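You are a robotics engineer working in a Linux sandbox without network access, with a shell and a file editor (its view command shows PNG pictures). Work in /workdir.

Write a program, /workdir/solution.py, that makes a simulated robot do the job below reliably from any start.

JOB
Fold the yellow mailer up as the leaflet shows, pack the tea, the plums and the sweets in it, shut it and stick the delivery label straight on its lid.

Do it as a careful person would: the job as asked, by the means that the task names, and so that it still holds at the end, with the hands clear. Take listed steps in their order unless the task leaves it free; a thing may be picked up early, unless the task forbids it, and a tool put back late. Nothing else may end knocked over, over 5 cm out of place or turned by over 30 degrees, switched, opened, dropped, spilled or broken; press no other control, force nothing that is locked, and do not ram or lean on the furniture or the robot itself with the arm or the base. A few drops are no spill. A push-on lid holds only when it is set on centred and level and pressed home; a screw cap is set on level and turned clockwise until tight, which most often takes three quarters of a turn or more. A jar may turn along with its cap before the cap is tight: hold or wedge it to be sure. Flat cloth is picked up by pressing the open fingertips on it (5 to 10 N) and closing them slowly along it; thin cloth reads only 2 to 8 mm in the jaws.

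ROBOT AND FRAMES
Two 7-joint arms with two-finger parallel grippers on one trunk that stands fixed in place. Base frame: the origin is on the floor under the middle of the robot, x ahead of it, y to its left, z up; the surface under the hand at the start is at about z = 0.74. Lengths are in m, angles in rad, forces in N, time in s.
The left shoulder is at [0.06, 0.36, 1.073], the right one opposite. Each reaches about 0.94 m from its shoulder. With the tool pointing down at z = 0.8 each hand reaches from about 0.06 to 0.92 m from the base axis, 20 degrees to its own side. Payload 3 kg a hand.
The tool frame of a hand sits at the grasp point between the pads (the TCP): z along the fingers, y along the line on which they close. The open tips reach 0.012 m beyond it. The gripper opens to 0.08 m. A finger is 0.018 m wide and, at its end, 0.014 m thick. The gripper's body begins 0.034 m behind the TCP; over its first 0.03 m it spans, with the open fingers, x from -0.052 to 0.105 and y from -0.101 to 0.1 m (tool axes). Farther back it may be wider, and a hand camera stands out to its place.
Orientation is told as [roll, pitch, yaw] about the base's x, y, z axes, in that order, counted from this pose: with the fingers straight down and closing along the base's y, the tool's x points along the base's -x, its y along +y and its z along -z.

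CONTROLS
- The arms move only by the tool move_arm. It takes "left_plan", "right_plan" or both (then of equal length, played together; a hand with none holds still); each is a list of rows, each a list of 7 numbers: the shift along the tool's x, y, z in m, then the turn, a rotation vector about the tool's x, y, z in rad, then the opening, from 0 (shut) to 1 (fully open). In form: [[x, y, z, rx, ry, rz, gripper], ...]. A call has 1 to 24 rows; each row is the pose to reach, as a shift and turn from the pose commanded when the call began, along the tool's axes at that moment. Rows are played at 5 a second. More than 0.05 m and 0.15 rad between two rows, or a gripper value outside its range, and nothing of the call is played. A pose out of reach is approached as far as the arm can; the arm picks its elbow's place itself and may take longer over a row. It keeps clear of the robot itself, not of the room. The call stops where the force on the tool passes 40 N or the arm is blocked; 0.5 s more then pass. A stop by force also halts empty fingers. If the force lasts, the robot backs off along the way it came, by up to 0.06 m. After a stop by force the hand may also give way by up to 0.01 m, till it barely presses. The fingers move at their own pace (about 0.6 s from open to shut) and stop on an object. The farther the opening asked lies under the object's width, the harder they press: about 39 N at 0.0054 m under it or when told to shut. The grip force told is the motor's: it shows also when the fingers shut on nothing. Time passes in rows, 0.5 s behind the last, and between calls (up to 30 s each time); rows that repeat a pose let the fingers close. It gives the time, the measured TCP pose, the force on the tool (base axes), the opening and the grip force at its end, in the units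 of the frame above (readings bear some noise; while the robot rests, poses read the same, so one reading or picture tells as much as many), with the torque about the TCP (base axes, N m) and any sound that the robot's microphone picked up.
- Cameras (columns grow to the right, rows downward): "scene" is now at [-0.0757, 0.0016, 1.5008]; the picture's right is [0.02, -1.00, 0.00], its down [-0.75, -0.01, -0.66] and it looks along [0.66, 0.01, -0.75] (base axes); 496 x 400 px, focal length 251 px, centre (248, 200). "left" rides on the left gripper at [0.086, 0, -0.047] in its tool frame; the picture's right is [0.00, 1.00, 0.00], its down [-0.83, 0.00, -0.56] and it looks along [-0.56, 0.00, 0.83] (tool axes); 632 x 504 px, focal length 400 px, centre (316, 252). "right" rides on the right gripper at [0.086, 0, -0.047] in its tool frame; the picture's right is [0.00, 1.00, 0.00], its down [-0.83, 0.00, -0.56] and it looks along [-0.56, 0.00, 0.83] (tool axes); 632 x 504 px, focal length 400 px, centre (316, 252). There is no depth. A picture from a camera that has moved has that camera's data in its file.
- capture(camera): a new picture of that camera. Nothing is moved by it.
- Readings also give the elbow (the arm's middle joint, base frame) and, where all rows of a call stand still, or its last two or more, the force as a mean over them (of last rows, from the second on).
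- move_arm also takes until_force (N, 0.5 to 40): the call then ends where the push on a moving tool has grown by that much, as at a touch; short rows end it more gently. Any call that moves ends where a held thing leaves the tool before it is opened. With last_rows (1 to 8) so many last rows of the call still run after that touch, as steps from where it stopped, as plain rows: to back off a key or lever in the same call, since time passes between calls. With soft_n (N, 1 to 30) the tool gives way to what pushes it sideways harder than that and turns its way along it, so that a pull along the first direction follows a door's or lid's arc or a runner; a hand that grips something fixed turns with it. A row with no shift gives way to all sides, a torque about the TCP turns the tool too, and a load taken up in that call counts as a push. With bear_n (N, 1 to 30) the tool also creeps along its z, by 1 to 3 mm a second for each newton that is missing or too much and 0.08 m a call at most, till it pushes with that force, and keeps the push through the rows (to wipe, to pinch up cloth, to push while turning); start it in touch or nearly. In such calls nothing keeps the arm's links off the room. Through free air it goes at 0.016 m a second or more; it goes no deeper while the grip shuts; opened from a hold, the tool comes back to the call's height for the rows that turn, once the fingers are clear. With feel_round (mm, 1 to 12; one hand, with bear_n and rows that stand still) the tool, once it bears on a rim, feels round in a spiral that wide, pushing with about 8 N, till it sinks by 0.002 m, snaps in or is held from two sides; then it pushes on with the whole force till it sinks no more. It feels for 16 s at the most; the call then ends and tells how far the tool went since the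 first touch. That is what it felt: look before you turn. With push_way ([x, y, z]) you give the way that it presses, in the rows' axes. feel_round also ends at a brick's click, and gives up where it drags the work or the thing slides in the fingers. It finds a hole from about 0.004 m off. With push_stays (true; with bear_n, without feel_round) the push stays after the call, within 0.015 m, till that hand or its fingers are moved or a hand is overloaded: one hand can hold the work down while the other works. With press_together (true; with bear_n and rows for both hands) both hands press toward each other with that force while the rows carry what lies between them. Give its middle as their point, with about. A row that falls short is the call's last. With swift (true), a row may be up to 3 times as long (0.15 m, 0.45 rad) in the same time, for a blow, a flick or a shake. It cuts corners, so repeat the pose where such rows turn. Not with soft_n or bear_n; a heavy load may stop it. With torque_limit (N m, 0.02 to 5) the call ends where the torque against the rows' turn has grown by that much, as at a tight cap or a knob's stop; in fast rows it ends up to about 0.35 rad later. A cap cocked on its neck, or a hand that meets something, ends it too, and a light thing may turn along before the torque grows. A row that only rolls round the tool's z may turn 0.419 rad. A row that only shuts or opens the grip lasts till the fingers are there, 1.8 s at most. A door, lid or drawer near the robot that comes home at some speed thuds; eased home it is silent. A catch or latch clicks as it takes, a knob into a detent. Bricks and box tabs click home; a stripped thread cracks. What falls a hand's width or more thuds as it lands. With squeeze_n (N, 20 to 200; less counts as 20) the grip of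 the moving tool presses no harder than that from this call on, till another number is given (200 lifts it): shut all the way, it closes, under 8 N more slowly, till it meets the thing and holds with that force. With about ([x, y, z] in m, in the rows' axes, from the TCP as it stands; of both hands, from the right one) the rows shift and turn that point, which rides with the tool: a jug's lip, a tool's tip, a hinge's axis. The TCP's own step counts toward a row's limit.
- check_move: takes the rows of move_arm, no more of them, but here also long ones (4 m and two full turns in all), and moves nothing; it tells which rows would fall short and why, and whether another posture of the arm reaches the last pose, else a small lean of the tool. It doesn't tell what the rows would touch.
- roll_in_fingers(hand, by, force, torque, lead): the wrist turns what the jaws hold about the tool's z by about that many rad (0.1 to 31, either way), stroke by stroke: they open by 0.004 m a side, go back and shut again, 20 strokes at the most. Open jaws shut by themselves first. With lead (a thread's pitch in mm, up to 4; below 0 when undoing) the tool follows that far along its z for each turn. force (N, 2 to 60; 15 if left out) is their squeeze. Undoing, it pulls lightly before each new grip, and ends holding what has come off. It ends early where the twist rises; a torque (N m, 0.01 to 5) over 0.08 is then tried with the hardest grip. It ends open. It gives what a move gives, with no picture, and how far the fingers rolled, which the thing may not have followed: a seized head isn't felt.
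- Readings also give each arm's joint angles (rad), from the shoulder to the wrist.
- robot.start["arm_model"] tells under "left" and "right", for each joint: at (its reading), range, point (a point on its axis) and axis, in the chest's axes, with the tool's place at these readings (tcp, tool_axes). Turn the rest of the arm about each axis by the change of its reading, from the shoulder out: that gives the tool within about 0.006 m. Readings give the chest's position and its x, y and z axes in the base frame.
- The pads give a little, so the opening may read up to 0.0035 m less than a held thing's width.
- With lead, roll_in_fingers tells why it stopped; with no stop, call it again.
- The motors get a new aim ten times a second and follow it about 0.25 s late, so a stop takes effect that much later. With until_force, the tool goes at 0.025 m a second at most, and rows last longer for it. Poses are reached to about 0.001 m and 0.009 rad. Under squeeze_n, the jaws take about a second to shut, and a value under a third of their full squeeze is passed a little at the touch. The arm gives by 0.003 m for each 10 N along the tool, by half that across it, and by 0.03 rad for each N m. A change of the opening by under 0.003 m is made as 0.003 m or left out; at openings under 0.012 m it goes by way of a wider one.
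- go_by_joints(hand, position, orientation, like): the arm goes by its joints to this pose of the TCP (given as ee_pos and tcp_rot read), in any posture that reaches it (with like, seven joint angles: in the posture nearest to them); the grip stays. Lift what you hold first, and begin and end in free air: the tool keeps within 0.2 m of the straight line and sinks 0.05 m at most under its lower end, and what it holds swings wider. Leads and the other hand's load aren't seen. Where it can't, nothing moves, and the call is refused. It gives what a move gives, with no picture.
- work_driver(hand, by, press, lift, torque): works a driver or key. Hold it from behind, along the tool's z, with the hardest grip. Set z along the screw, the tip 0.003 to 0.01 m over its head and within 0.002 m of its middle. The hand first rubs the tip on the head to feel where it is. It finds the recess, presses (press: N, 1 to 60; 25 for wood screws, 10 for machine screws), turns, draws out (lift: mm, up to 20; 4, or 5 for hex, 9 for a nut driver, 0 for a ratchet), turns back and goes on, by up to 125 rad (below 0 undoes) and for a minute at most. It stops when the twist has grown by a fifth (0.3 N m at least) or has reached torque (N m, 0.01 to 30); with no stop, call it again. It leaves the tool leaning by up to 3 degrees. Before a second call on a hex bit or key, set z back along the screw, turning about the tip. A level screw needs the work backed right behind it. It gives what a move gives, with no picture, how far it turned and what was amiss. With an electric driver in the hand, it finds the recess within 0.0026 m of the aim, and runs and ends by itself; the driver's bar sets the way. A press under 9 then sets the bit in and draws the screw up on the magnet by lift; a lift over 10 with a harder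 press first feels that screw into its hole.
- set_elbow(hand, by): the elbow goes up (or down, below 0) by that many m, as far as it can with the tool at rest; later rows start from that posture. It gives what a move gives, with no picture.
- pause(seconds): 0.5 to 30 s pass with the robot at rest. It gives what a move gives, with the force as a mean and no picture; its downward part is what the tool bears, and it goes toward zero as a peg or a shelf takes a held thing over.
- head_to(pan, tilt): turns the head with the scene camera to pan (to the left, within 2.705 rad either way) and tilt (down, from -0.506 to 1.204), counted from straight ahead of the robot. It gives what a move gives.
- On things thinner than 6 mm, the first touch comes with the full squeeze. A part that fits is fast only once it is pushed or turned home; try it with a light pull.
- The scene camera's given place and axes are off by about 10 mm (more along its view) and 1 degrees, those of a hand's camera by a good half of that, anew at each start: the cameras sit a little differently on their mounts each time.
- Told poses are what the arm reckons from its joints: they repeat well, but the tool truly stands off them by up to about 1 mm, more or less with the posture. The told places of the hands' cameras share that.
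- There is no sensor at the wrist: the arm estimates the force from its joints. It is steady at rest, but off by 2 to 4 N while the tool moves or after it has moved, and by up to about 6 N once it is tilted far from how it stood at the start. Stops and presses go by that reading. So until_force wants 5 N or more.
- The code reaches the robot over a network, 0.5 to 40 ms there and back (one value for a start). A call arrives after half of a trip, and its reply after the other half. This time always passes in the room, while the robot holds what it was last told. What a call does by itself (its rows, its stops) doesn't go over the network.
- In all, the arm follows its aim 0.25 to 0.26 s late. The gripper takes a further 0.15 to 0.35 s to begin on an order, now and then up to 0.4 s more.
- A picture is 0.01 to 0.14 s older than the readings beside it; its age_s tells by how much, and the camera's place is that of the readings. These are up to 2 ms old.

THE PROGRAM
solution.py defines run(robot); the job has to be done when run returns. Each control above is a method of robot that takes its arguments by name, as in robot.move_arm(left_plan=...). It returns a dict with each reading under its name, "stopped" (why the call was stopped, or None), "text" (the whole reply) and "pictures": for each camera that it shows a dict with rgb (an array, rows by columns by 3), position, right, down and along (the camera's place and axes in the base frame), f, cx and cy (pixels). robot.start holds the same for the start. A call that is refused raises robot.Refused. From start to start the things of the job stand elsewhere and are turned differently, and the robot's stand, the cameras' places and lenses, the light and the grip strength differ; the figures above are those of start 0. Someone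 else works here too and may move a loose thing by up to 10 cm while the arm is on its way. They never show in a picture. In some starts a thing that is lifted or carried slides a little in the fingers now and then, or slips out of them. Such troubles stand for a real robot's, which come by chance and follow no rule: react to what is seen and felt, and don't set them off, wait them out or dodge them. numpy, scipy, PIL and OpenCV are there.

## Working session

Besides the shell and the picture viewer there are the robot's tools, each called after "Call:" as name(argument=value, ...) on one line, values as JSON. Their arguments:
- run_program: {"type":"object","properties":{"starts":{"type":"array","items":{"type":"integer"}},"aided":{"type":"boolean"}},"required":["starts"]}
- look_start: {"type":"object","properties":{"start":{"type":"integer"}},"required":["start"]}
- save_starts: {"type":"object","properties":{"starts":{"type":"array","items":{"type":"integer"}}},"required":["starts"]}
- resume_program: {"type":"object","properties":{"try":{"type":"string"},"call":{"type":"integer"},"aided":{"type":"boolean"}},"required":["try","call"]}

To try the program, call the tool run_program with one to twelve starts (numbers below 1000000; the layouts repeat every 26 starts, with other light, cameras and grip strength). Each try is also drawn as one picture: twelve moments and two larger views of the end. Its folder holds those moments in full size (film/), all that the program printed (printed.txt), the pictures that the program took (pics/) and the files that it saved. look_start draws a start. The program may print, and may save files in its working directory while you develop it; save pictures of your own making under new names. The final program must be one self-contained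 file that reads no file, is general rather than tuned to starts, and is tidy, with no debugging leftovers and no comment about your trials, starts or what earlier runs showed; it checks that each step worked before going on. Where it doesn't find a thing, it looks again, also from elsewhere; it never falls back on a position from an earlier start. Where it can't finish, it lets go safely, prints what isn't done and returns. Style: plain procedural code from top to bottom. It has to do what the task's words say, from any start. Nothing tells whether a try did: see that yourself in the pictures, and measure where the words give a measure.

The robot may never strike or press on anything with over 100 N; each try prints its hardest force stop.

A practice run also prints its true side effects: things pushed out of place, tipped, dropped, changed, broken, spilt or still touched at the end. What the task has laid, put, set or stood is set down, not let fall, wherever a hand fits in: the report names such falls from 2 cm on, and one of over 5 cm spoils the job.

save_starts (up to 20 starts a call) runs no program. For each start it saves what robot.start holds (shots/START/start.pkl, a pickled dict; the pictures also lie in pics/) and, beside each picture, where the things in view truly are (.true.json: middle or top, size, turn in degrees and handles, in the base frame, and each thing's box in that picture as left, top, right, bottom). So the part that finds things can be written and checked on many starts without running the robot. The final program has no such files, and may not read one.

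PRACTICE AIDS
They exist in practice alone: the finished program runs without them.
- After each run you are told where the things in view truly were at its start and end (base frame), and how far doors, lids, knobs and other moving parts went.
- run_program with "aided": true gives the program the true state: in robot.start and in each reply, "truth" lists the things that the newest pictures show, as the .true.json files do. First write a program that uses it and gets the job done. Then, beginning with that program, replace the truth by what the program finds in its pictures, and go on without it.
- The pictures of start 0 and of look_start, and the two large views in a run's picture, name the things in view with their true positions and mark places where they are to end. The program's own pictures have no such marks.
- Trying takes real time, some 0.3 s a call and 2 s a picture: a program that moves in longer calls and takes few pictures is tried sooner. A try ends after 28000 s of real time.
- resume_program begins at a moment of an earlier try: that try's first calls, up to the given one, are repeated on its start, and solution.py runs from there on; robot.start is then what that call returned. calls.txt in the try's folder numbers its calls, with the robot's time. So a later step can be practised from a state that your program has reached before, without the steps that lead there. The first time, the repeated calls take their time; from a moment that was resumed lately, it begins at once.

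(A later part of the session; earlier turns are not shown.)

```bash
cd /workdir && cat dev/src/d2_plan.py dev/src/e_fold.py
```

```text
# ---------------------------------------------------------------- making room
# A zone is a list of rectangles (left, right, front, back) in the mailer's frame.

BLANK = [(-0.23, 0.23, -0.06, 0.06), (-0.15, 0.15, -0.12, 0.225), (-0.085, 0.085, 0.2, 0.287)]
LOW_WORK = BLANK + [(-0.31, 0.31, -0.04, 0.05)]
HIGH_WORK = BLANK + [(-0.385, 0.385, -0.07, 0.05), (-0.35, 0.35, -0.09, 0.1), (-0.27, 0.27, -0.125, 0.175)]
OVERHANG = 0.02         # of the front wall, while the first creases are made


def wing_zone(side):
    return [(*sorted([0, 0.3 * side]), 0, 0.19), (*sorted([0, 0.26 * side]), 0, 0.31)]


def room(points, places, zone):
    """How far each point lies outside the zone at each of the places; below 0 inside."""
    offset = np.reshape(points, (1, -1, 2)) - np.reshape(places, (-1, 1, 3))[..., :2]
    yaw = np.reshape(places, (-1, 3))[:, 2:]
    x = offset[..., 0] * np.cos(yaw) + offset[..., 1] * np.sin(yaw)
    y = offset[..., 1] * np.cos(yaw) - offset[..., 0] * np.sin(yaw)
    gaps = []
    for left, right, front, back in zone:
        across, along = np.maximum(left - x, x - right), np.maximum(front - y, y - back)
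        gaps.append(np.hypot(np.maximum(across, 0), np.maximum(along, 0)) + np.minimum(np.maximum(across, along), 0))
    return np.min(gaps, 0)


def crowding(places, low, high):
    """For each place, a cost for how near the feeder, the leaflet and the robot are, and the room left to each carton."""
    feeder = placed([(x, FEEDER_BEHIND + y, 0) for x in (-0.06, 0, 0.06) for y in (-0.06, 0, 0.06)], world['label'])[:, :2]
    fixed = np.vstack([feeder, world['leaflet'][::4], world['leaflet'][-1:], [(0.14, y) for y in np.arange(-0.2, 0.21, 0.05)]])
    gap = room(fixed, places, high).min(1)
    cost = 300 * np.maximum(0.012 - gap, 0) + 25 * np.maximum(0.04 - gap, 0)
    return cost, room([place[:2] for place in world['cartons'].values()], places, low)


def route(start, goal, bow=(0, 0), turns=0):
    """Places from start to goal, along a line that is bent aside by `bow`."""
    change = vec(*(goal - start)[:2], wrap(goal[2] - start[2]) + 2 * np.pi * turns)
    return np.array([start + change * part + vec(*bow, 0) * np.sin(np.pi * part) for part in np.linspace(0, 1, 25)])


def route_cost(places):
    cost, cartons = crowding(places, BLANK, BLANK)
    length = np.linalg.norm(np.diff(places * vec(1, 1, 0.2), axis=0), axis=1).sum()
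    off_table = max(world['edge'] + 0.09 - places[:, 0].min(), 0)
    return cost.max() + 0.2 * cost.mean() + 0.4 * (cartons.min(0) < 0.055).sum() + 3 * length + 200 * off_table


def best_route(goal):
    """The cheapest way for the flat blank to `goal`, and its cost."""
    start = world['mailer']
    turn = wrap(goal[2] - start[2])
    routes = [route(start, goal, (x, y), turns) for x in (-0.05, 0, 0.05) for y in (-0.1, -0.05, 0, 0.05, 0.1)
              for turns in [0] + [-np.sign(turn)] * int(abs(turn) > 2)]
    costs = [route_cost(places) for places in routes]
    return routes[int(np.argmin(costs))], min(costs)


def choose_places():
    """Chooses where the blank is creased at the table's edge, where it is then folded, and which hand works at the edge."""
    places = np.array([(x, y, yaw * DEG) for x in np.arange(max(0.42, world['edge'] + 0.1), 0.57, 0.015)
                       for y in np.arange(-0.2, 0.35, 0.02) for yaw in range(-114, -65, 6)])
    plans = []
    for side in HAND:
        cost, cartons = crowding(places, LOW_WORK, HIGH_WORK + wing_zone(side))
        cost += 0.4 * (cartons < 0.055).sum(1) + (((places - vec(0.49, 0, -90 * DEG)) / vec(0.07, 0.25, 0.5)) ** 2).sum(1)
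        work = places[cost.argmin()]
        for y in np.arange(0, 0.27, 0.03) * side:
            edge = vec(world['edge'] + 0.119 - OVERHANG, y, -90 * DEG)
            total = cost.min() + best_route(edge)[1] + route_cost(route(edge, work)) + ((abs(y) - 0.07) / 0.2) ** 2
            plans.append((total, side, edge, work))
    _, world['edge hand'], world['edge place'], world['work place'] = min(plans, key=lambda plan: plan[0])
    log('plan', round(_, 2), world['edge hand'], world['edge place'], world['work place'])


def clear_way(places):
    """Moves the cartons that lie on the blank's way, or where the hands will work, to bare spots."""
    places = np.vstack([places, route(world['edge place'], world['work place'])])

    def room_at(points):
        return np.minimum(room(points, places, BLANK).min(0), room(points, world['work place'], LOW_WORK)[0])

    def distance_to(points):
        return np.linalg.norm(world['bare'][:, None] - np.reshape(points, (-1, 2)), axis=2).min(1)

    for name in CARTONS:
        if room_at(world['cartons'][name][:2]) < 0.05:
            reach = distance_to((0.06, 0.36))
            spare = np.min([room_at(world['bare']) - 0.07, distance_to(world['leaflet']) - 0.15, distance_to(world['label'][:2]) - 0.25,
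                            distance_to([world['cartons'][other][:2] for other in CARTONS if other != name]) - 0.115,
                            reach - 0.33, 0.75 - reach], 0)
            cost = distance_to(world['cartons'][name][:2]) - 30 * np.minimum(spare, 0)
            attempt(set_aside, name, world['bare'][cost.argmin()])


# ---------------------------------------------------------------- folding
# Poses are written for the right hand on the right half and mirrored by `side`.

def press_card(side, point, axes, width, force, doing='pressing'):
    """Pins the card to the table with both finger tips."""
    x, y = point
    tipped = max(0.1 - y, 0) * np.sin(world['folds']['rock'] * DEG)
    move(side, pose_at(side, (x, y, 0.10), axes, width), pose_at(side, (x, y, 0.025 + tipped), axes, width))
    resync(side)
    move(side, pose_at(side, (x, y, 0.012), axes, width), step=0.004)
    check(feel(side, pose_at(side, (x, y, -0.003), axes, width), step=0.001), 'the card was not felt')
    bear_down(side, force, doing)
    world['folds']['rock'] = 0


def hold_flap(side):
    if world['doing'][side] != 'holding the flap':
        press_card(side, (0.18, 0), tool_axes(0, (18, 0)), FULL, 25, 'holding the flap')


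def drag_mailer(goal):
    """Slides the flat blank toward `goal` under the finger tips of both hands."""
    start = world['mailer']
    change = vec(*(goal - start)[:2], wrap(goal[2] - start[2]))
    line = way(-90 - (start[2] + change[2] / 2) / DEG)
    axes = {side: tool_axes(-90 * side, (8, -10 * side)) for side in HAND}

    def tips(side, part):
        place = start + change * part
        return vec(*place[:2], 0) + about_z(place[2]) @ vec(*(vec(0, 0.015) + side * 0.11 * line), 0)

    def above(side, height):
        return tips(side, 0) + UP * (TABLE + TIP + height), axes[side], 0

    stop = move_both({side: [above(side, 0.09), above(side, 0.025)] for side in HAND})
    check(not stop, stop)
    for side in HAND:
        resync(side)
        move(side, above(side, 0.010), step=0.005)
        check(feel(side, above(side, -0.002)), 'the blank was not felt')
    low = {side: aim(side)[0] - UP * 0.0028 - tips(side, 0) for side in HAND}
    count = int(max(np.linalg.norm(tips(side, 1.15) - tips(side, 0)) for side in HAND) / 0.006) + 2
    move_both({side: [(low[side] + tips(side, part), axes[side], 0) for part in [0, 0, *np.linspace(0, 1.15, count)]]
               for side in HAND}, ease=False)
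    world['mailer'] = goal
    move_both({side: [shifted(aim(side), UP * 0.01), shifted(aim(side), UP * 0.09), view_pose(side)] for side in HAND})
    world['doing'] = dict.fromkeys(HAND, 'parked')
    look('rock')


def bring_to_edge():
    """Drags the blank till its front wall overhangs the table's edge."""
    goal = world['edge place']
    for _ in range(16):
        overhang = world['edge'] - in_base([(-0.08, -0.119, 0), (0.08, -0.119, 0)])[:, 0]
        if abs(overhang - OVERHANG).max() < 0.008 and abs(world['mailer'][1] - goal[1]) < 0.025:
            return
        places = best_route(goal)[0]
        clear_way(places)
        ahead = places - places[0]
        straight = ahead[-1, :2] * np.linspace(0, 1, len(ahead))[:, None]
        beyond = (abs(ahead[:, 2]) > 35 * DEG) | (np.linalg.norm(ahead[:, :2], axis=1) > 0.13)
        beyond[9:] |= abs(ahead[:, :2] - straight).max() > 0.01
        drag_mailer(places[max(np.append(beyond, True).argmax() - 1, 1)])
    raise Failed('the blank could not be brought to the edge of the table')


def pinch_front_wall(side, angle, x=0.06):
    """Holds the mailer by its front wall, which then stands at `angle`."""
    axes = turned(vec(90 - angle, 0, 0) * DEG) @ tool_axes(0, (15, 0))
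    grip = vec(x, -0.058, HALF_CARD) + 0.036 * vec(0, -way(angle)[0], way(angle)[1])
    move(side, pose_at(side, grip - axes[:, 2] * 0.08, axes, 0.06), pose_at(side, grip - axes[:, 2] * 0.035, axes, 0.06))
    resync(side)
    move(side, pose_at(side, grip, axes, 0.06), step=0.01)
    set_width(side, 0, squeeze_n=60)
    note('pinched front', side)
    check(0.001 < reading(side, 'opening') < 0.008, 'the front wall was not gripped')


def let_go(side, width=0.04, height=0.06):
    set_width(side, width)
    move(side, shifted(aim(side), -aim(side)[1][:, 2] * height), step=0.02)
    resync(side)


def lift_front_edge(side, x, crease, angles, spare, dwell):
    """A pad gets under the overhanging front edge and carries it round the crease at y = `crease`."""
    reach = 0.119 + crease

    def at(angle, gap=0.0):
        lean = np.interp(angle, [0, 15, 55, 75], [22, 28, 28, 15])
        width = np.interp(angle, [45, 80], [FULL, 0.03])
        slope = max(angle, 90 - lean)
        edge = vec(0, crease, HALF_CARD) + reach * vec(0, -way(angle)[0], way(angle)[1])
        edge -= HALF_CARD * vec(0, way(angle)[1], way(angle)[0])
        tip = edge + 0.014 * vec(0, way(slope)[0], -way(slope)[1]) - gap * vec(0, *way(lean))
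        return pose_at(side, tip + vec(x, 0, 0), tool_axes(0, (8, -lean)), width, (0, width / 2, TIP))

    start = at(angles[0], 0.008)
    move(side, shifted(start, UP * 0.10), shifted(start, -start[1][:, 2] * 0.03))
    resync(side)
    move(side, start, at(angles[0]), step=0.006)
    for chunk in np.array_split(angles, 3):
        move(side, *[at(angle) for angle in chunk], ease=False)
        note('edge %d' % chunk[-1], side)
    wait(dwell)
    back = [at(angle) for angle in angles[::-1] if angle > spare]
    move(side, *back, at(spare, 0.01), shifted(at(spare, 0.02), UP * 0.04), step=0.015, ease=False)
    resync(side)


def wing_stroke(side, rest, top):
    """Poses in which the right hand's rear pad carries the lid wing round the back crease."""
    stroke = []
    for angle in np.concatenate([np.arange(rest, rest + 24, 3), np.arange(rest + 24, top + 1, 4)]):
        bent = {'back': angle, 'lid': 7 * min(1, (angle - rest) / 24)}
        axes, shift = panel_places(bent)['wing', 1]
        edge, slope = axes @ vec(0.108, 0.217, 0) + shift, angle + bent['lid']
        ramp = np.interp(slope, [35, 60], [20, 0])
        lean = np.interp(slope, [15, 60, 100], [12, 25, 35])
        bearing = np.interp(slope, [35, 80], [71, 90])
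        tool = tool_axes(bearing - 90, ramp * way(bearing) + vec(lean, 0))
        point = edge - 0.018 * vec(0, *way(max(slope, 90 - ramp)))
        width = np.interp(slope, [45, 90], [FULL, 0.04])
        stroke.append((pose_at(side, point, tool, width, (0, -width / 2, TIP)), bent))
    return stroke


def sweep_wing(side, rest, top, dwell):
    path = [pose for pose, _ in wing_stroke(side, rest, top)]
    frame = about_z(world['mailer'][2])
    back, out = frame @ vec(side * 0.004, 0.012, 0), frame @ vec(side * 0.07, 0, 0)
    move(side, shifted(path[0], back + out + UP * 0.06), shifted(path[0], back + out))
    resync(side)
    move(side, shifted(path[0], back), path[0], step=0.01)
    for chunk in np.array_split(range(len(path)), 3):
        move(side, *[path[i] for i in chunk], ease=False)
        note('wing', side)
    wait(dwell)
    move(side, *path[-2:10:-2], shifted(path[11], back), shifted(path[11], back + out))
    resync(side)


def slide_mailer(side, goal):
    """Slides the mailer to `goal` by the hand that grips it."""
    start, held = world['mailer'], aim(side)
    turn = about_z(wrap(goal[2] - start[2]))
    move(side, (vec(*goal[:2], 0) + turn @ (held[0] - vec(*start[:2], 0)) + UP * 0.001, turn @ held[1], 0), step=0.012)
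    world['mailer'] = goal


def crease_back_wall():
    side = world['edge hand']
    bring_to_edge()
    press_card(-side, (0.06, 0.072), tool_axes(-90, (0, 35)), 0.05, 22)
    lift_front_edge(side, 0.03, 0.058, np.arange(0, 55, 2), 8, 5)
    park_both()
    look('back', 'rock')
    check(world['folds']['back'] > 12, 'the back crease did not take')


def raise_front_wall():
    """Raises the front wall at the table's edge and slides the mailer by it to where it is folded."""
    side, folds = world['edge hand'], world['folds']
    if folds['front'] < 55:
        bring_to_edge()
    press_card(-side, (0.055, -0.002), tool_axes(-90, (0, 23)), 0.06, 27)
    look()
    if folds['front'] < 55:
        lift_front_edge(side, 0.075, -0.058, np.concatenate([np.arange(0, 24, 3), np.arange(24, 135, 6)]), 55, 12)
        park(side)
        look('front')
        check(folds['front'] > 55, 'the front wall did not stay up')
    pinch_front_wall(side, folds['front'], 0.075)
    park(-side, world['work place'])
    slide_mailer(side, world['work place'])
    look()
    hold_flap(-side)
    let_go(side)
    park(side)
    look('front')
    check(np.linalg.norm((world['mailer'] - world['work place']) * vec(1, 1, 0.2)) < 0.025, 'the mailer did not slide along')


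def raise_back_wall():
    side = world['edge hand']
    hold_flap(-side)
    sweep_wing(side, world['folds']['back'] + 2, 130, 12)
    park(side)
    look('back', 'lid')
    check(world['folds']['back'] > 55, 'the back wall did not stay up')


def ear_place(end, wall, ear, radius, height):
    """Point on an ear's outer face at `height` along the wall, and that face's outward normal; end is -1 at the front."""
    up = vec(0, end * way(wall)[0], way(wall)[1])
    inward = vec(0, -end * way(wall)[1], way(wall)[0])
    along = vec(way(ear)[0], 0, 0) + inward * way(ear)[1]
    normal = vec(way(ear)[1], 0, 0) - inward * way(ear)[0]
    return vec(0.095, end * 0.058, HALF_CARD) + up * height + along * radius + normal * HALF_CARD, normal


def ear_stroke(side, end, rest):
    """Poses that sweep an ear round to its wall, which gives way as it is pushed.
    At the back the hand swings round with the ear, so that its body keeps clear of the lid."""
    stroke = []
    knots = [-20, 10, 50, 70, 90, 110, 140, 170]
    for ear in [-25] + list(range(0, 161, 10)):
        wall = rest + np.interp(ear, [-25, 0, 20, 50, 90, 150], [0, 4, 14, 12, 4, -4])
        if end > 0:
            camera = np.interp(ear, knots, [-10, -10, -35, -48, -62, -75, -90, -90])
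            lean = (np.interp(ear, knots, [38, 36, 34, 26, 16, 8, 0, 0]), np.interp(ear, knots, [-6, 0, 0, 0, -2, -3, -8, -10]))
            width, tip = np.interp(ear, knots, [0.08, 0.08, 0.07, 0.05, 0.04, 0.04, 0.04, 0.04]), 0.028
        else:
            camera, lean = 0, (0, -8)
            width, tip = np.interp(ear, [30, 80, 100], [0.04, 0.022, 0.012]), np.interp(ear, [30, 70], [0.022, 0.029])
        height = np.interp(ear, [40, 90], [0.04, 0.03])
        point, normal = ear_place(end, wall, ear, np.interp(ear, [0, 90, 150], [0.042, 0.036, 0.038]), height)
        point[2] = tip
        axes = tool_axes(camera, lean)
        facing = np.clip(3 * axes.T @ -unit(normal * vec(1, 1, 0)), -1, 1)
        spot = (0.009 * facing[0], -width / 2 if end > 0 else width / 2 + 0.014 * max(0, facing[1]), TIP)
        stroke.append((pose_at(side, point, axes, width, spot), wall, ear))
    return stroke


def fold_ear(side, end, rest):
    path = [pose for pose, _, _ in ear_stroke(side, end, rest)]
    out = about_z(world['mailer'][2]) @ vec(side * 0.06, 0, 0)
    move(side, shifted(path[0], out + UP * 0.06), shifted(path[0], out * (end > 0) + UP * 0.02), path[0])
    resync(side)
    move(side, *path[:5], step=0.01)
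    note('ear 30', side)
    move(side, *path[5:11], step=0.01)
    note('ear 90', side)
    move(side, *path[11:], step=0.01)
    note('ear over', side)
    move(side, *path[-2:7:-1], shifted(path[8], out / 3 + UP * 0.02), shifted(path[8], out + UP * 0.07), step=0.02)
    note('ear rest', side)


def fold_ears(side):
    ears = {1: ('back ear', side), -1: ('front ear', side)}
    if world['doing'][-side] != 'holding the flap':
        park_both()
        hold_flap(-side)
        look()
    for end, ear in ears.items():
        if world['folds'][ear] < 70:
            move(side, pose_at(side, (0.22, 0.06 * end, 0.12), tool_axes(0, (15 + 15 * end, 0)), FULL))
            fold_ear(side, end, 72)
    park(side)
    look('front', 'back', *ears.values())
    check(min(world['folds'][ear] for ear in ears.values()) > 70, 'an ear sprang back')


def flap_pose(side, x, z, lean, width, back=0.0, y=-0.008):
    """The outer finger's pad, `back` from its tip, at (x, z); the fingers close across the side wall."""
    return pose_at(side, (x, y, z), tool_axes(-90, (lean, 0)), width, (0, -width / 2, TIP - back))


def turned_pose(pose, point, rotvec):
    """A pose turned about a line; both are given in the mailer's frame."""
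    turn, centre = turned(about_z(world['mailer'][2]) @ rotvec), in_base(point)
    return centre + turn @ (pose[0] - centre), turn @ pose[1], pose[2]


def raise_side_wall(side, foot):
    """The other hand, which grips the front wall, tips the mailer about x = -`foot`, so that a pad gets under the flap.
    The flap is then carried up and its inner wall is bent inward."""
    def under(angle, gap=0.0):
        lean = np.interp(angle, [40, 66], [25, 14])
        x, z = vec(0.098, HALF_CARD) + 0.129 * way(angle) + HALF_CARD * way(angle - 90) - gap * way(180 - lean)
        return flap_pose(side, x, z, lean, np.interp(angle, [38, 62], [FULL, 0.016]), np.interp(angle, [40, 66], [0.013, 0.028]), -0.015)

    def gripped(outer, inner, width=0.0):
        x, z = vec(0.098, HALF_CARD) + 0.061 * way(outer) + 0.007 * way(outer + 10) + 0.033 * way(inner)
        return pose_at(side, (x, -0.015, z), tool_axes(-90, (90 - inner, 0)), width)

    def bend(*corners):
        steps = [vec(*a) + (vec(*b) - a) * part for a, b in zip(corners, corners[1:]) for part in (0.25, 0.5, 0.75, 1)]
        move(side, *[gripped(*angles) for angles in steps], ease=False)

    level = aim(-side)
    move(-side, turned_pose(level, (-side * foot, 0, 0), vec(0, -side * 0.027 / (0.2275 + foot), 0)), step=0.004, turn=0.02)
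    note('tipped', side)
    start = under(11, 0.010)
    move(side, shifted(start, UP * 0.09), shifted(start, -start[1][:, 2] * 0.03))
    resync(side)
    move(side, start, under(11), step=0.006)
    move(-side, shifted(level, -UP * 0.001), step=0.004, turn=0.02)
    note('under', side)
    move(side, *[under(angle) for angle in range(14, 45, 3)], ease=False)
    note('flap 44', side)
    move(side, *[under(angle) for angle in range(45, 67, 3)], gripped(56, 76, 0.016), ease=False)
    note('flap up', side)
    set_width(side, 0)
    bend((56, 76), (76, 82), (50, 56), (28, 50))
    note('down', side)
    bend((28, 50), (16, 58), (12, 82), (12, 108))
    note('bent', side)
    wait(4)
    bend((12, 108), (45, 110), (76, 114))
    note('up', side)
    wait(2)
    bend((76, 114), (44, 92))
    let_go(side, 0.03, 0.05)
    note('flap rest', side)


def half_level(side, width):
    """A pose halfway between the view pose and those in which the hand lies level."""
    return pose_at(side, (0.23, -0.04, 0.18), tool_axes(-90, (40, 0)), width)


def ear_hold_pose(side, height, width, x=0.102, y=0.0):
    """A hand lying nearly level, the sides of its finger tips on the top edges of both ears."""
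    return pose_at(side, (x, y, height), tool_axes(180, (78, 0)), width, (-0.009, 0, 0.003))


def draw_walls_upright(side):
    """Bears on the two ears of one side and shuts the fingers, which draws the front and back walls upright."""
    move(side, half_level(side, FULL), ear_hold_pose(side, 0.125, FULL, 0.16), ear_hold_pose(side, 0.085, FULL, 0.135))
    resync(side)
    for y, widths in [(0.004, [FULL, 0.07, 0.06, 0.05, 0.04]), (0, [FULL, 0.07, 0.06, 0.05, 0.04, 0.047])]:
        move(side, shifted(aim(side), UP * (TABLE + 0.085 - aim(side)[0][2])), step=0.01)
        move(side, ear_hold_pose(side, 0.072, FULL, y=y), step=0.015)
        note('B hover', side)
        check(feel(side, ear_hold_pose(side, 0.052, FULL, y=y), step=0.001), 'the ears were not felt')
        top = spot_now(side, (-0.009, 0, 0.003))[2]
        for index, width in enumerate(widths):
            done = min(index / 4, 1)
            pose = ear_hold_pose(side, top - 0.006 - 0.007 * done, width, y=y * (1 - done))
            move(side, pose, pose)
        note('B bite', side)
        if y:
            wait(3)
    bear_down(side, 22)
    note('B hold', side)


def roll_side_wall(side):
    """The inner finger carries the inner wall round and down while the outer finger holds the outer wall upright."""
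    move(side, flap_pose(side, 0.252, 0.12, 30, 0.06), flap_pose(side, 0.250, 0.058, 30, 0.06))
    resync(side)
    note('corner', side)
    move(side, flap_pose(side, 0.229, 0.058, 30, 0.06), flap_pose(side, 0.182, 0.071, 30, 0.06), flap_pose(side, 0.137, 0.070, 30, 0.06), step=0.008)
    note('outer up', side)
    move(side, flap_pose(side, 0.130, 0.046, 34, 0.06), flap_pose(side, 0.115, 0.044, 34, 0.06), step=0.005, turn=0.07)
    note('beside', side)
    move(side, flap_pose(side, 0.1, 0.047, 30, 0.045), step=0.005, turn=0.07)
    note('level', side)
    move(side, flap_pose(side, 0.1, 0.048, 0, 0.04), step=0.005, turn=0.07)
    note('t0', side)
    move(side, flap_pose(side, 0.1, 0.039, 0, 0.034), flap_pose(side, 0.1, 0.030, 0, 0.025), step=0.004)
    note('z30', side)
    move(side, flap_pose(side, 0.102, 0.026, 0, 0.018), step=0.002)


def seat_tabs(side):
    """Pinches the double wall flat, keeps the inner pad against it and presses the ridge with the palm till the tabs click."""
    def straddle(x, z, width):
        return pose_at(side, (x, -0.008, z), tool_axes(-90), width)

    middle, world['heard'] = 0.0945, ''
    move(side, straddle(middle, 0.021, 0.018), step=0.002)
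    move(side, straddle(middle, 0.011, 0.018), step=0.0012)
    for _ in range(6):
        if 'click' in world['heard']:
            break
        move(side, straddle(middle, 0.0205, 0.018), step=0.002)
        set_width(side, 0, squeeze_n=60)
        middle = spot_now(side)[0]
        note('pinch %.4f' % middle, side)
        set_width(side, 0.020)
        move(side, straddle(middle + 0.0085, 0.0195, 0.020), step=0.002)
        note('out', side)
        move(side, straddle(middle + 0.0085, 0.010, 0.020), step=0.001)
    move(side, straddle(middle, 0.022, 0.024), straddle(middle, 0.03, 0.024), straddle(middle, 0.09, 0.024), step=0.01)
    note('rolled', side)
    check('click' in world['heard'], 'the tabs did not click home')


def fold_side_wall(side):
    folds, wall = world['folds'], [(name, side) for name in ('outer', 'top', 'inner')]
    second = folds['outer', -side] > 80
    raised = min(folds['outer', side], folds['inner', side]) > 25
    if world['doing'][-side] != 'parked' or world['doing'][side] != 'parked':
        park_both()
        look()
    if second or not raised:
        pinch_front_wall(-side, 88 if second else 72, 0.069 if second else 0.06)
    if not raised:
        raise_side_wall(side, 0.0995 if second else 0.2275)
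        if not second:
            let_go(-side)
            park(-side)
        park(side)
        look('front', wall[0], wall[2])
        check(min(folds['outer', side], folds['inner', side]) > 25, 'the side flap did not stay up')
    if not second:
        draw_walls_upright(-side)
    roll_side_wall(side)
    seat_tabs(side)
    if second:
        let_go(-side, 0.03)
    park_both()
    folds.update(dict.fromkeys(['front', 'back', ('front ear', side), ('back ear', side), *wall], 89))
    look(wall[0])
    check(folds['outer', side] > 82, 'the side wall sprang open')
```

```bash
cd /workdir && cat dev/src/f_pack.py dev/src/g_shut.py dev/src/h_label.py dev/src/i_job.py dev/src/z_dev.py dev/r4.py dev/build.sh dev/logs.sh
```

```text
# ---------------------------------------------------------------- packing
# The left hand handles the cartons.

FLOOR = 0.003           # the top of the mailer's base
BITE = 0.007            # so much of a carton's height is gripped, which keeps the palm over the walls
BERTHS = {'tea': -0.039, 'plums': 0.041, 'sweets': 0.002}


def round_the_lid(pose):
    """A pose at carrying height beside this one, far enough to the left to clear the lid."""
    x, y, _ = in_mailer(pose[0])
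    return in_base((min(x, -0.29) if world['folds']['back'] > 45 else x, y, 0.13)), pose[1], pose[2]


def carton_grip(name, place, bearing):
    width, _, height = CARTONS[name]
    axes = tool_axes(bearing)
    return vec(*place[:2], TABLE + height - BITE + TIP) + 0.006 * axes[:, 0], axes, width + 0.016


def carry(*path, **options):
    move(-1, *path, **options)
    check(reading(-1, 'opening') > 0.015, 'the carton slipped out of the fingers')


def pick_carton(name):
    """Looks at the carton from close above till the hand stands over it, and lifts it. Returns the hand's bearing."""
    bearing, hover = 135, None
    for _ in range(6):
        place = world['cartons'][name]
        bearing += wrap(place[2] / DEG + 90 - bearing, 180)
        grip = carton_grip(name, place, bearing)
        if hover and np.linalg.norm((grip[0] - hover[0])[:2]) < 0.015 and np.linalg.norm(turn_of(grip[1] @ hover[1].T)) < 0.3:
            break
        detour = [] if hover else [round_the_lid(grip)]
        hover = shifted(grip, UP * 0.07, FULL)
        move(-1, *detour, hover)
        try:
            world['cartons'][name] = find_carton(name, [take_view('left')])
        except Failed:
            move(-1, round_the_lid(hover))
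            park(-1)
            world['cartons'][name], hover = find_carton(name, parked_views()), None
        dev_carton(name)
    else:
        raise Failed('the %s could not be made out' % name)
    move(-1, shifted(grip, UP * 0.02))
    resync(-1)
    check(not feel(-1, grip, force=8, step=0.004), 'the fingers met something beside the %s' % name)
    set_width(-1, 0, squeeze_n=20)
    note('gripped ' + name, -1)
    check(abs(reading(-1, 'opening') - CARTONS[name][0]) < 0.007, 'the %s was not gripped' % name)
    carry(shifted(aim(-1), UP * 0.01), shifted(aim(-1), UP * 0.05), step=0.02)
    return bearing


def set_aside(name, spot):
    bearing = pick_carton(name)
    place = vec(*spot, world['cartons'][name][2])
    down = shifted(carton_grip(name, place, bearing), width=0)
    carry(shifted(down, UP * 0.05), shifted(down, UP * 0.015), step=0.03)
    feel(-1, shifted(down, -UP * 0.002), step=0.0015)
    world['cartons'][name] = place
    let_go(-1, CARTONS[name][0] + 0.012)
    park(-1)


def in_tray(x, height, width):
    """The finger tips across the tray; higher up they keep farther from the lid."""
    return pose_at(-1, (-x, np.interp(height, [0.09, 0.12], [-0.002, -0.025]), height), tool_axes(-90), width)


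def spread_cartons():
    """Pushes the first two cartons apart with the backs of the fingers."""
    x = BERTHS['sweets']
    move(-1, in_tray(x, 0.12, 0), in_tray(x, 0.09, 0), in_tray(x, 0.04, 0), step=0.02)
    check(not feel(-1, in_tray(x, 0.020, 0), force=8, step=0.002), 'there is no gap between the cartons')
    move(-1, *[in_tray(x, 0.020, width) for width in (0.014, 0.021, 0.028, 0.028)])
    note('spread', -1)
    move(-1, in_tray(x, 0.020, 0.022), in_tray(x, 0.09, 0.022), in_tray(x, 0.12, 0.022), step=0.02)


def is_packed(name):
    x, y, _ = in_mailer(vec(*world['cartons'][name][:2], TABLE))
    return abs(x) < 0.08 and abs(y) < 0.04


def pack_carton(name):
    width, _, height = CARTONS[name]
    x, low = BERTHS[name], FLOOR + height - BITE
    if name == 'sweets':
        low = FLOOR + CARTONS['tea'][2] + 0.002
    if not is_packed(name):
        pick_carton(name)
        carry(round_the_lid(aim(-1)), in_tray(-0.27, 0.12, 0), in_tray(x, 0.12, 0), in_tray(x, 0.09, 0), step=0.04)
        resync(-1)
        move(-1, in_tray(x, low + 0.016, 0), step=0.012)
        feel(-1, in_tray(x, low - 0.001, 0), step=0.0015)
        note('down ' + name, -1)
        set_width(-1, width + 0.005)
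        move(-1, shifted(aim(-1), UP * 0.012), in_tray(x, 0.09, width + 0.005), in_tray(x, 0.12, FULL), step=0.02)
        world['cartons'][name] = find_carton(name, [take_view('left')])
        dev_carton(name)
        check(is_packed(name), 'the %s is not in the mailer' % name)
    if name == 'plums':
        spread_cartons()
    move(-1, in_tray(-0.27, 0.13, FULL))
    if name == 'sweets':
        park(-1)
        look()


# ---------------------------------------------------------------- shutting

def ridge_pose(side, x, height):
    """A level hand with the lower edges of its finger tips at `x` and `height`."""
    return pose_at(side, (x, -0.012, height), tool_axes(180, (85, 0)), 0.06, (-0.009, 0, TIP))


def hold_ridge(side):
    """Bears on the top of a finished side wall, clear of the lid."""
    if world['doing'][side] == 'holding the ridge':
        return
    park_both()
    move(side, half_level(side, 0.06), ridge_pose(side, 0.14, 0.125), ridge_pose(side, 0.115, 0.085))
    resync(side)
    move(side, ridge_pose(side, 0.11, 0.073), ridge_pose(side, 0.0935, 0.071), step=0.012)
    check(feel(side, ridge_pose(side, 0.0935, 0.055), step=0.001), 'the side wall was not felt')
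    bear_down(side, 24, 'holding the ridge')
    look()


def wing_pose(side, wing):
    """A level hand whose front finger has carried the lid wing round to `wing`; the rear finger backs the lid at the end."""
    lid = np.interp(wing, [-20, 0, 20, 50, 90], [0, 3, 10, 8, 0])
    axes, shift = panel_places({'back': 89, 'lid': lid, ('wing', 1): wing})['wing', 1]
    point = axes @ vec(0.0875 + np.interp(wing, [110, 160], [0.04, 0.034]), 0.168, 0) + shift
    width = max(0.0625 - point[1] + np.interp(wing, [110, 150], [0.012, 0]), 0.04 * (wing < 110))
    return pose_at(side, point, tool_axes(180, (80, 0)), width,
                   (0, -width / 2 - 0.014 * np.clip(3 * way(wing)[0], 0, 1), TIP))


def fold_wing(side):
    hold_ridge(-side)
    path = [wing_pose(side, wing) for wing in [-20, *range(0, 161, 10), 165]]
    out = about_z(world['mailer'][2]) @ vec(side * 0.06, 0, 0)
    move(side, half_level(side, 0.04), shifted(path[0], out + UP * 0.03), shifted(path[0], out / 2))
    resync(side)
    move(side, *path[:5], step=0.01)
    note('wing 30', side)
    move(side, *path[5:11], step=0.01)
    note('wing 90', side)
    move(side, *path[11:], path[-1], step=0.01)
    note('wing over', side)
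    wait(2)
    move(side, *path[-2:7:-1], shifted(path[8], out), step=0.02)
    park(side)
    look('lid', ('wing', side))
    check(world['folds']['wing', side] > 84, 'a wing of the lid sprang back')


def tuck_point(lid, tuck, radius, face=HALF_CARD):
    axes, shift = panel_places({'back': 89, 'lid': lid, 'tuck': tuck})['tuck']
    return axes @ vec(0.01, 0.230 + radius, face) + shift


def pinched_tuck(side, lid, tuck, width=0.0, radius=0.033):
    return pose_at(side, tuck_point(lid, tuck, radius), tool_axes(0, (0, 1 - lid - tuck)), width)


def crease_tuck(side):
    """Pinches the tuck flap from above and bends it forward."""
    above = pinched_tuck(side, 0, 0, 0.04, 0.12)
    move(side, shifted(aim(side), UP * (above[0] - aim(side)[0])), above, pinched_tuck(side, 0, 0, 0.04, 0.07))
    resync(side)
    move(side, pinched_tuck(side, 0, 0, 0.04), step=0.012)
    set_width(side, 0, squeeze_n=60)
    note('tuck pinched', side)
    check(0.001 < reading(side, 'opening') < 0.008, 'the tuck flap was not gripped')
    move(side, *[pinched_tuck(side, -min(10, tuck / 3), tuck) for tuck in range(5, 41, 5)], ease=False)
    note('tuck 40', side)
    move(side, *[pinched_tuck(side, -10, tuck) for tuck in range(45, 81, 5)], ease=False)
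    note('tuck 80', side)
    wait(3)
    move(side, *[pinched_tuck(side, lid, tuck) for lid, tuck in [(-7, 70), (-3, 56), (0, 42)]], ease=False)
    let_go(side, 0.04, 0.045)
    note('tuck rest', side)


def lid_point(lid, radius):
    axes, shift = panel_places({'back': 89, 'lid': lid})['lid']
    return axes @ vec(0.01, 0.118 + radius, 0) + shift


def tucking_pose(side, lid, tuck, radius):
    """The front pad lies on the outside of the tuck flap; the rear finger closes in on the lid as the corner sharpens."""
    front, rear = tuck_point(lid, tuck, radius, 0), lid_point(lid, 0.06)
    chord = rear - front
    lean = np.interp(tuck, [60, 108], [-35, -np.arctan2(chord[2], chord[1]) / DEG])
    width = np.interp(tuck, [92, 108], [FULL, np.linalg.norm(chord)])
    return pose_at(side, front, tool_axes(0, (0, lean)), width, (0, width / 2, TIP))


def lid_pose(side, lid, radius, width, lean=0):
    """The rear finger's tip on the lid, `radius` from its hinge."""
    return pose_at(side, lid_point(lid, radius), tool_axes(0, (0, lean)), width, (0, -width / 2, TIP))


TUCKING = [(0, 20, 0.045), (0, 42, 0.045), (8, 58, 0.044), (16, 76, 0.042), (26, 92, 0.04), (38, 104, 0.036), (48, 112, 0.032),
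           (58, 112, 0.029), (70, 110, 0.027)]


def tuck_lid_in(side):
    path = [tucking_pose(side, *state) for state in TUCKING]
    move(side, shifted(path[0], UP * 0.03), path[0])
    resync(side)
    for index in range(1, len(path), 2):
        move(side, *path[index:index + 2], step=0.007, ease=False)
        note('tucking %s' % (TUCKING[index + 1],), side)
    move(side, *[lid_pose(side, 71, 0.06, width, -9) for width in (0.055, 0.063, 0.071, FULL, FULL)], ease=False)
    note('on lid', side)
    move(side, lid_pose(side, 80, 0.06, FULL, -8), lid_pose(side, 92, 0.06, FULL, -3), step=0.002, ease=False)
    note('92', side)
    move(side, shifted(aim(side), UP * 0.04), step=0.01)
    note('off', side)
    set_width(side, 0.012)
    move(side, lid_pose(side, 70, 0.085, 0.012), lid_pose(side, 82, 0.085, 0.012), step=0.01)
    feel(side, lid_pose(side, 98, 0.085, 0.012), force=15, step=0.0012)
    note('home', side)
    wait(5)
    draw_back(side)


def shut_lid():
    hold_ridge(1)
    if world['folds']['tuck'] < 30:
        crease_tuck(-1)
    tuck_lid_in(-1)
    park_both()
    world['folds']['tuck'] = 90
    look('lid')
    check(world['folds']['lid'] > 86, 'the lid did not stay shut')


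# ---------------------------------------------------------------- the label
# The right hand handles the label.

LABEL_SPOT = (0.02, 0.002, 0)       # where the leaflet shows it on the lid


def label_pose(place, y, height, width=0.0):
    """The hand leaning toward the free end of a label at `place`, with its tips `y` from the label's middle."""
    return pose_at(1, (0, y, height), tool_axes(0, (0, -35)), width, place=place)


def prepare_for(path):
    """Goes high over a path, in a posture from which the wrist can follow it."""
    for wrist in (0, -2.3, 2.3):
        try:
            swing(1, shifted(path[0], UP * (TABLE + 0.3 - path[0][0][2])), wrist)
        except Failed:
            continue
        text = world['robot'].check_move(right_plan=plan_rows(aim(1), path))['text']
        log('posture', wrist, np.round(reading(1, 'joint angles'), 2), text[:150])
        if 'fall short' not in text:
            return
    raise Failed('the label is out of reach')


def take_label():
    """The lower pad lifts the free end, the fingers pinch it and peel the label off its feeder."""
    find_label()
    place, top = world['label'], FEEDER[2]
    path = [label_pose(place, y, top + z, 0.033) for y, z in [(-0.045, 0.035), (-0.026, -0.003), (-0.0202, -0.003), (-0.0202, 0.01)]]
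    prepare_for(path)
    move(1, path[0])
    resync(1)
    move(1, *path[1:], step=0.004)
    note('label lifted', 1)
    set_width(1, 0, squeeze_n=20)
    note('label pinched', 1)
    move(1, *[label_pose(place, y, top + z) for y, z in [(-0.015, 0.032), (-0.006, 0.05), (0.004, 0.065)]], step=0.005, ease=False)
    move(1, label_pose(place, 0.004, 0.25), step=0.03)
    note('label peeled', 1)


def lay_label():
    """Sets the far end of the label on the lid and rolls the rest down."""
    place = vec(*in_base(LABEL_SPOT)[:2], world['mailer'][2])
    path = [label_pose(place, y, LID_TOP + z) for y, z in
            [(0.005, 0.075), (0.004, 0.054), (-0.007, 0.044), (-0.0145, 0.032), (-0.0185, 0.021), (-0.0195, 0.015)]]
    prepare_for(path)
    move(1, path[0], step=0.03)
    resync(1)
    note('label over', 1)
    move(1, *path[1:], step=0.003, ease=False)
    note('label down', 1)
    released = label_pose(place, -0.0195, LID_TOP + 0.019, 0.012)
    move(1, released, released, released)
    move(1, label_pose(place, -0.05, LID_TOP + 0.02, 0.012), label_pose(place, -0.075, LID_TOP + 0.04, 0.012), step=0.004)
    note('label off', 1)


def smooth_label():
    def over(y, height):
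        return pose_at(1, vec(*LABEL_SPOT) + (0, y, LID_TOP + height), tool_axes(-90), 0.022)

    move(1, over(0.026, 0.04))
    for y in (0.026, 0, -0.026):
        move(1, over(y, 0.02), over(y, 0.008), step=0.012)
        check(feel(1, over(y, -0.012), force=9, step=0.001), 'the lid was not felt')
        note('label pressed', 1)
        wait(1)
        move(1, over(y, 0.02), step=0.012)


def stick_label():
    take_label()
    lay_label()
    park(1)
    look()
    smooth_label()
    park(1)
    look()


# ---------------------------------------------------------------- the job

def let_all_go():
    """Sets down what a hand carries, lets go of the card and takes both hands clear."""
    for side in sorted(HAND, key=lambda side: world['doing'][side] != 'moving'):
        if world['doing'][side] == 'parked':
            continue
        resync(side)
        if aim(side)[2] == 0:
            if reading(side, 'opening') > 0.015:
                feel(side, shifted(aim(side), UP * (TABLE + TIP - aim(side)[0][2])), step=0.003)
            move_both({side: [shifted(aim(side), width=reading(side, 'opening') + 0.02)]})
        draw_back(side)
        park(side)


def attempt(step, *arguments, panels=()):
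    """Does a step; when it fails, takes the hands clear, looks at how things stand and does it again."""
    for tries_left in (2, 1, 0):
        try:
            return step(*arguments)
        except Failed as trouble:
            log('   FAILED', step.__name__, arguments, trouble)
            note('at failure')
            if not tries_left:
                raise
            print('Once more, as %s.' % trouble)
            let_all_go()
            if step in (set_aside, pack_carton):
                world['cartons'][arguments[0]] = find_carton(arguments[0], parked_views())
            if step is not survey:
                look(*panels)


def job():
    """The steps: what each does, its function and arguments, and the panels that it moves."""
    yield 'finding the things', survey, (), ()
    yield 'choosing where to work', choose_places, (), ()
    yield 'creasing the back wall', crease_back_wall, (), ('back', 'rock')
    yield 'raising the front wall', raise_front_wall, (), ('front', 'back', 'rock')
    yield 'raising the back wall', raise_back_wall, (), ('back', 'lid', 'rock')
    for side in (world['edge hand'], -world['edge hand']):
        yield 'folding the ears in', fold_ears, (side,), ('front', 'back', ('front ear', side), ('back ear', side))
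    for side in HAND:
        yield 'folding the side walls', fold_side_wall, (side,), ('front', 'back', ('outer', side), ('top', side), ('inner', side))
    for name in CARTONS:
        yield 'packing the ' + name, pack_carton, (name,), ()
    for side in HAND:
        yield 'folding the wings of the lid', fold_wing, (side,), ('lid', ('wing', side))
    yield 'shutting the lid', shut_lid, (), ('lid', 'tuck')
    yield 'sticking the label on', stick_label, (), ()


def run(robot):
    world.update(robot=robot, reading=robot.start, heard='', doing=dict.fromkeys(HAND, 'moving'), edge=0.4, cartons={},
                 mounts={camera: np.zeros(6) for camera in CAMERAS}, folds=dict.fromkeys([*PANELS, 'rock'], 0.0))
    world['aim'] = {side: measured(side) for side in HAND}
    dev_init(robot)
    for task, step, arguments, panels in job():
        try:
            attempt(step, *arguments, panels=panels)
            dev_step(task)
        except (Failed, robot.Refused) as trouble:
            print('Not done: %s and all that follows it, as %s.' % (task, trouble))
            try:
                let_all_go()
            except (Failed, robot.Refused):
                print('The hands could not be taken clear.')
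            return
    print('The mailer is folded, packed, shut and labelled.')


# ---------------------------------------------------------------- dev harness
import builtins, os, pickle, time, copy
np.set_printoptions(precision=4, suppress=True, linewidth=200)
SHORT = {'front wall': 'front', 'back wall': 'back', 'lid': 'lid', 'tuck flap': 'tuck'}
for _s, _h in HAND.items():
    for _a, _b in [('front ear', 'front ear'), ('back ear', 'back ear'), ('lid wing', 'wing'), ('outer wall', 'outer'), ('wall top', 'top'), ('inner wall', 'inner')]:
        SHORT[_h + ' ' + _a] = (_b, _s)
TRUE, P, CALLS, SHOTS, DATA, HEARD, LAST = {}, {}, [0], [], [], [''], {}
def log(*a):
    with open('log.txt', 'a') as f: builtins.print(*a, file=f)
def nm(k): return k if isinstance(k, str) else 'LR'[k[1] > 0] + ''.join(w[0] if ' ' in k[0] else w[:3] for w in k[0].split())
def take_truth(r):
    for t in r.get('truth') or []:
        n = t['name'].replace('yellow mailer ', '')
        TRUE[SHORT.get(n, n)] = dict(t, call=CALLS[0])
def changes():
    out = []
    for k, t in TRUE.items():
        if 'now' in t and abs(t['now'] - LAST.get(k, 0)) > 1.5:
            out.append(f"{nm(k)}={t['now']:.0f}"); LAST[k] = t['now']
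    t = TRUE.get('yellow mailer')
    if t and 'mailer' in world:
        d = in_mailer(t['centre']) * 1000
        out.insert(0, f"M[{d[0]:.0f},{d[1]:.0f},{wrap(t['yaw'] - world['mailer'][2] / DEG, 360):.0f}]t{t['tilt']}")
    return ' '.join(out)
def note(tag, side=None):
    if 'mailer' not in world: return
    r = world['reading']
    fs = ' '.join(f"{HAND[s][0]}{np.round(about_z(-world['mailer'][2]) @ reading(s, 'force')).astype(int).tolist()}w{reading(s, 'opening') * 1000:.1f}".replace(' ', '') for s in (-1, 1) if world['doing'][s] != 'parked')
    if P.get('shots') or tag == 'at failure': world['robot'].capture(camera='scene')
    if tag.startswith('label') and 'delivery label' in TRUE:
        t = TRUE['delivery label']; fs += f" label{np.round(in_mailer(t['centre']) * 1000)} y{wrap(t['yaw'] - world['mailer'][2] / DEG, 360):.0f} t{t['tilt']} {t['foot_top_z']}"
    log(f"t{r['t']:.0f} c{CALLS[0]} {tag}: {changes()} | {fs} {HEARD[0]}"); HEARD[0] = ''
class Counting:
    def __init__(self, robot): self.r = robot; self.start = robot.start; self.Refused = robot.Refused
    def __getattr__(self, n):
        f = getattr(self.r, n)
        def g(**k):
            CALLS[0] += 1
            try: r = f(**k)
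            except self.Refused as e:
                log('   REFUSED', CALLS[0], n, str(e)[:200]); raise
            take_truth(r); HEARD[0] += str(r.get('heard') or '')
            if n == 'capture':
                SHOTS.append(dict(camera=k['camera'], reading={a: b for a, b in world['reading'].items() if a not in ('pictures', 'truth', 'text')}, truth=r.get('truth'), call=CALLS[0]))
            if r.get('stopped') and 'until_force' not in k: log('   STOP', CALLS[0], r['stopped'][:110])
            for l in r.get('text', '').split('\n'):
                if ('short' in l or 'out of reach' in l) and n not in ('capture', 'set_elbow', 'check_move'): log('   TEXT', CALLS[0], l[:200])
            return r
        return g
def dev_init(robot):
    world['robot'] = Counting(robot); take_truth(robot.start)
def record(kind, count, **more):
    DATA.append(dict(kind=kind, shots=list(range(len(SHOTS) - count, len(SHOTS))), true=copy.deepcopy(TRUE), call=CALLS[0], t=world['reading']['t'],
                     world=copy.deepcopy({k: v for k, v in world.items() if k not in ('robot', 'reading', 'bare')}), **more))
    pickle.dump((DATA, SHOTS), open('data.pkl', 'wb'))
def dev_look(views, panels, values, fit):
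    record('look', len(views), panels=panels, values=values)
    t = TRUE.get('yellow mailer')
    if not t:
        log(f"t{world['reading']['t']:.0f} c{CALLS[0]} LOOK fit{fit:.2f} {values['x']:.3f} {values['y']:.3f} {values['yaw']:.1f}", ' '.join(f"{nm(k)}={values[k]:.0f}" for k in panels)); return values
    true = {k: TRUE[k]['now'] for k in world['folds'] if k in TRUE and 'now' in TRUE[k]}
    true['rock'] = t['tilt'] if t['tilt'] > 3 else 0
    back = 0.058 * (1 - np.cos(true['rock'] * DEG)) * way(t['yaw'] + 90)
    true.update(x=t['centre'][0] - back[0], y=t['centre'][1] - back[1], yaw=t['yaw'])
    err = ' '.join(f"{nm(k)}={true.get(k, -1):.0f}{values[k] - true.get(k, 0):+.0f}" for k in world['folds'] if k in panels or abs(values[k] - true.get(k, values[k])) > 6)
    log(f"t{world['reading']['t']:.0f} c{CALLS[0]} LOOK{len(views)} fit{fit:.2f} at {true['x']:.3f} {true['y']:.3f} {true['yaw']:.0f} err[{(values['x'] - true['x']) * 1000:.1f},{(values['y'] - true['y']) * 1000:.1f},{wrap(values['yaw'] - true['yaw'], 360):.1f}] {err} || {changes().partition(' ')[2]}")
    if P.get('truth') and (true['back'] > 5 if 'back' in true else False):
        return {**values, **true}
    return values
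def dev_survey():
    record('survey', len(SHOTS))
    log(f"t{world['reading']['t']:.0f} edge {world['edge']:.4f} mailer {world['mailer']} leaflet {world['leaflet'][[0, -1]].ravel()} bare {len(world['bare'])}")
    for n in CARTONS: dev_carton(n)
    t = TRUE.get('delivery label')
    if t: log('   label err', np.round((world['label'][:2] - t['centre'][:2]) * 1000, 1), round(wrap(world['label'][2] / DEG - t['yaw'], 360), 1))
def dev_carton(n):
    record('carton', 1, name=n)
    t, p = TRUE.get(n), world['cartons'][n]
    if t: log('   ', n, 'at', np.round(in_mailer(t['centre']) * 1000), 'tilt', t['tilt'], 'err', np.round((p[:2] - t['centre'][:2]) * 1000, 1), round(wrap(p[2] / DEG - t['yaw'], 180), 1))
    else: log('   ', n, 'seen at', np.round(in_mailer(vec(*p[:2], TABLE)) * 1000), round(wrap((p[2] - world['mailer'][2]) / DEG, 180)))
class Enough(Exception): pass
def dev_step(task):
    log(f"t{world['reading']['t']:.0f} c{CALLS[0]} DONE {task}")
    if P.get('last') == task: raise Enough()
_run = run
def run(robot):
    try: _run(robot)
    except Enough: pass
    except Exception:
        import traceback; log(traceback.format_exc()); raise
P.update(truth=1)
#!/bin/bash
# usage: build.sh runfile
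cd /workdir/dev/src; cat [a-y]*_*.py z_dev.py "../$1" > /workdir/solution.py; python3 -c "import ast;ast.parse(open('/workdir/solution.py').read())"
#!/bin/bash
cd /workdir; n=$(ls runs | cut -d_ -f1 | sort -n | tail -1); for d in runs/${n}_*; do echo "== $d"; cut -c1-${W:-230} $d/log.txt | grep -Ev "${X:-^$}"; tail -4 $d/printed.txt | cut -c1-200; done
```

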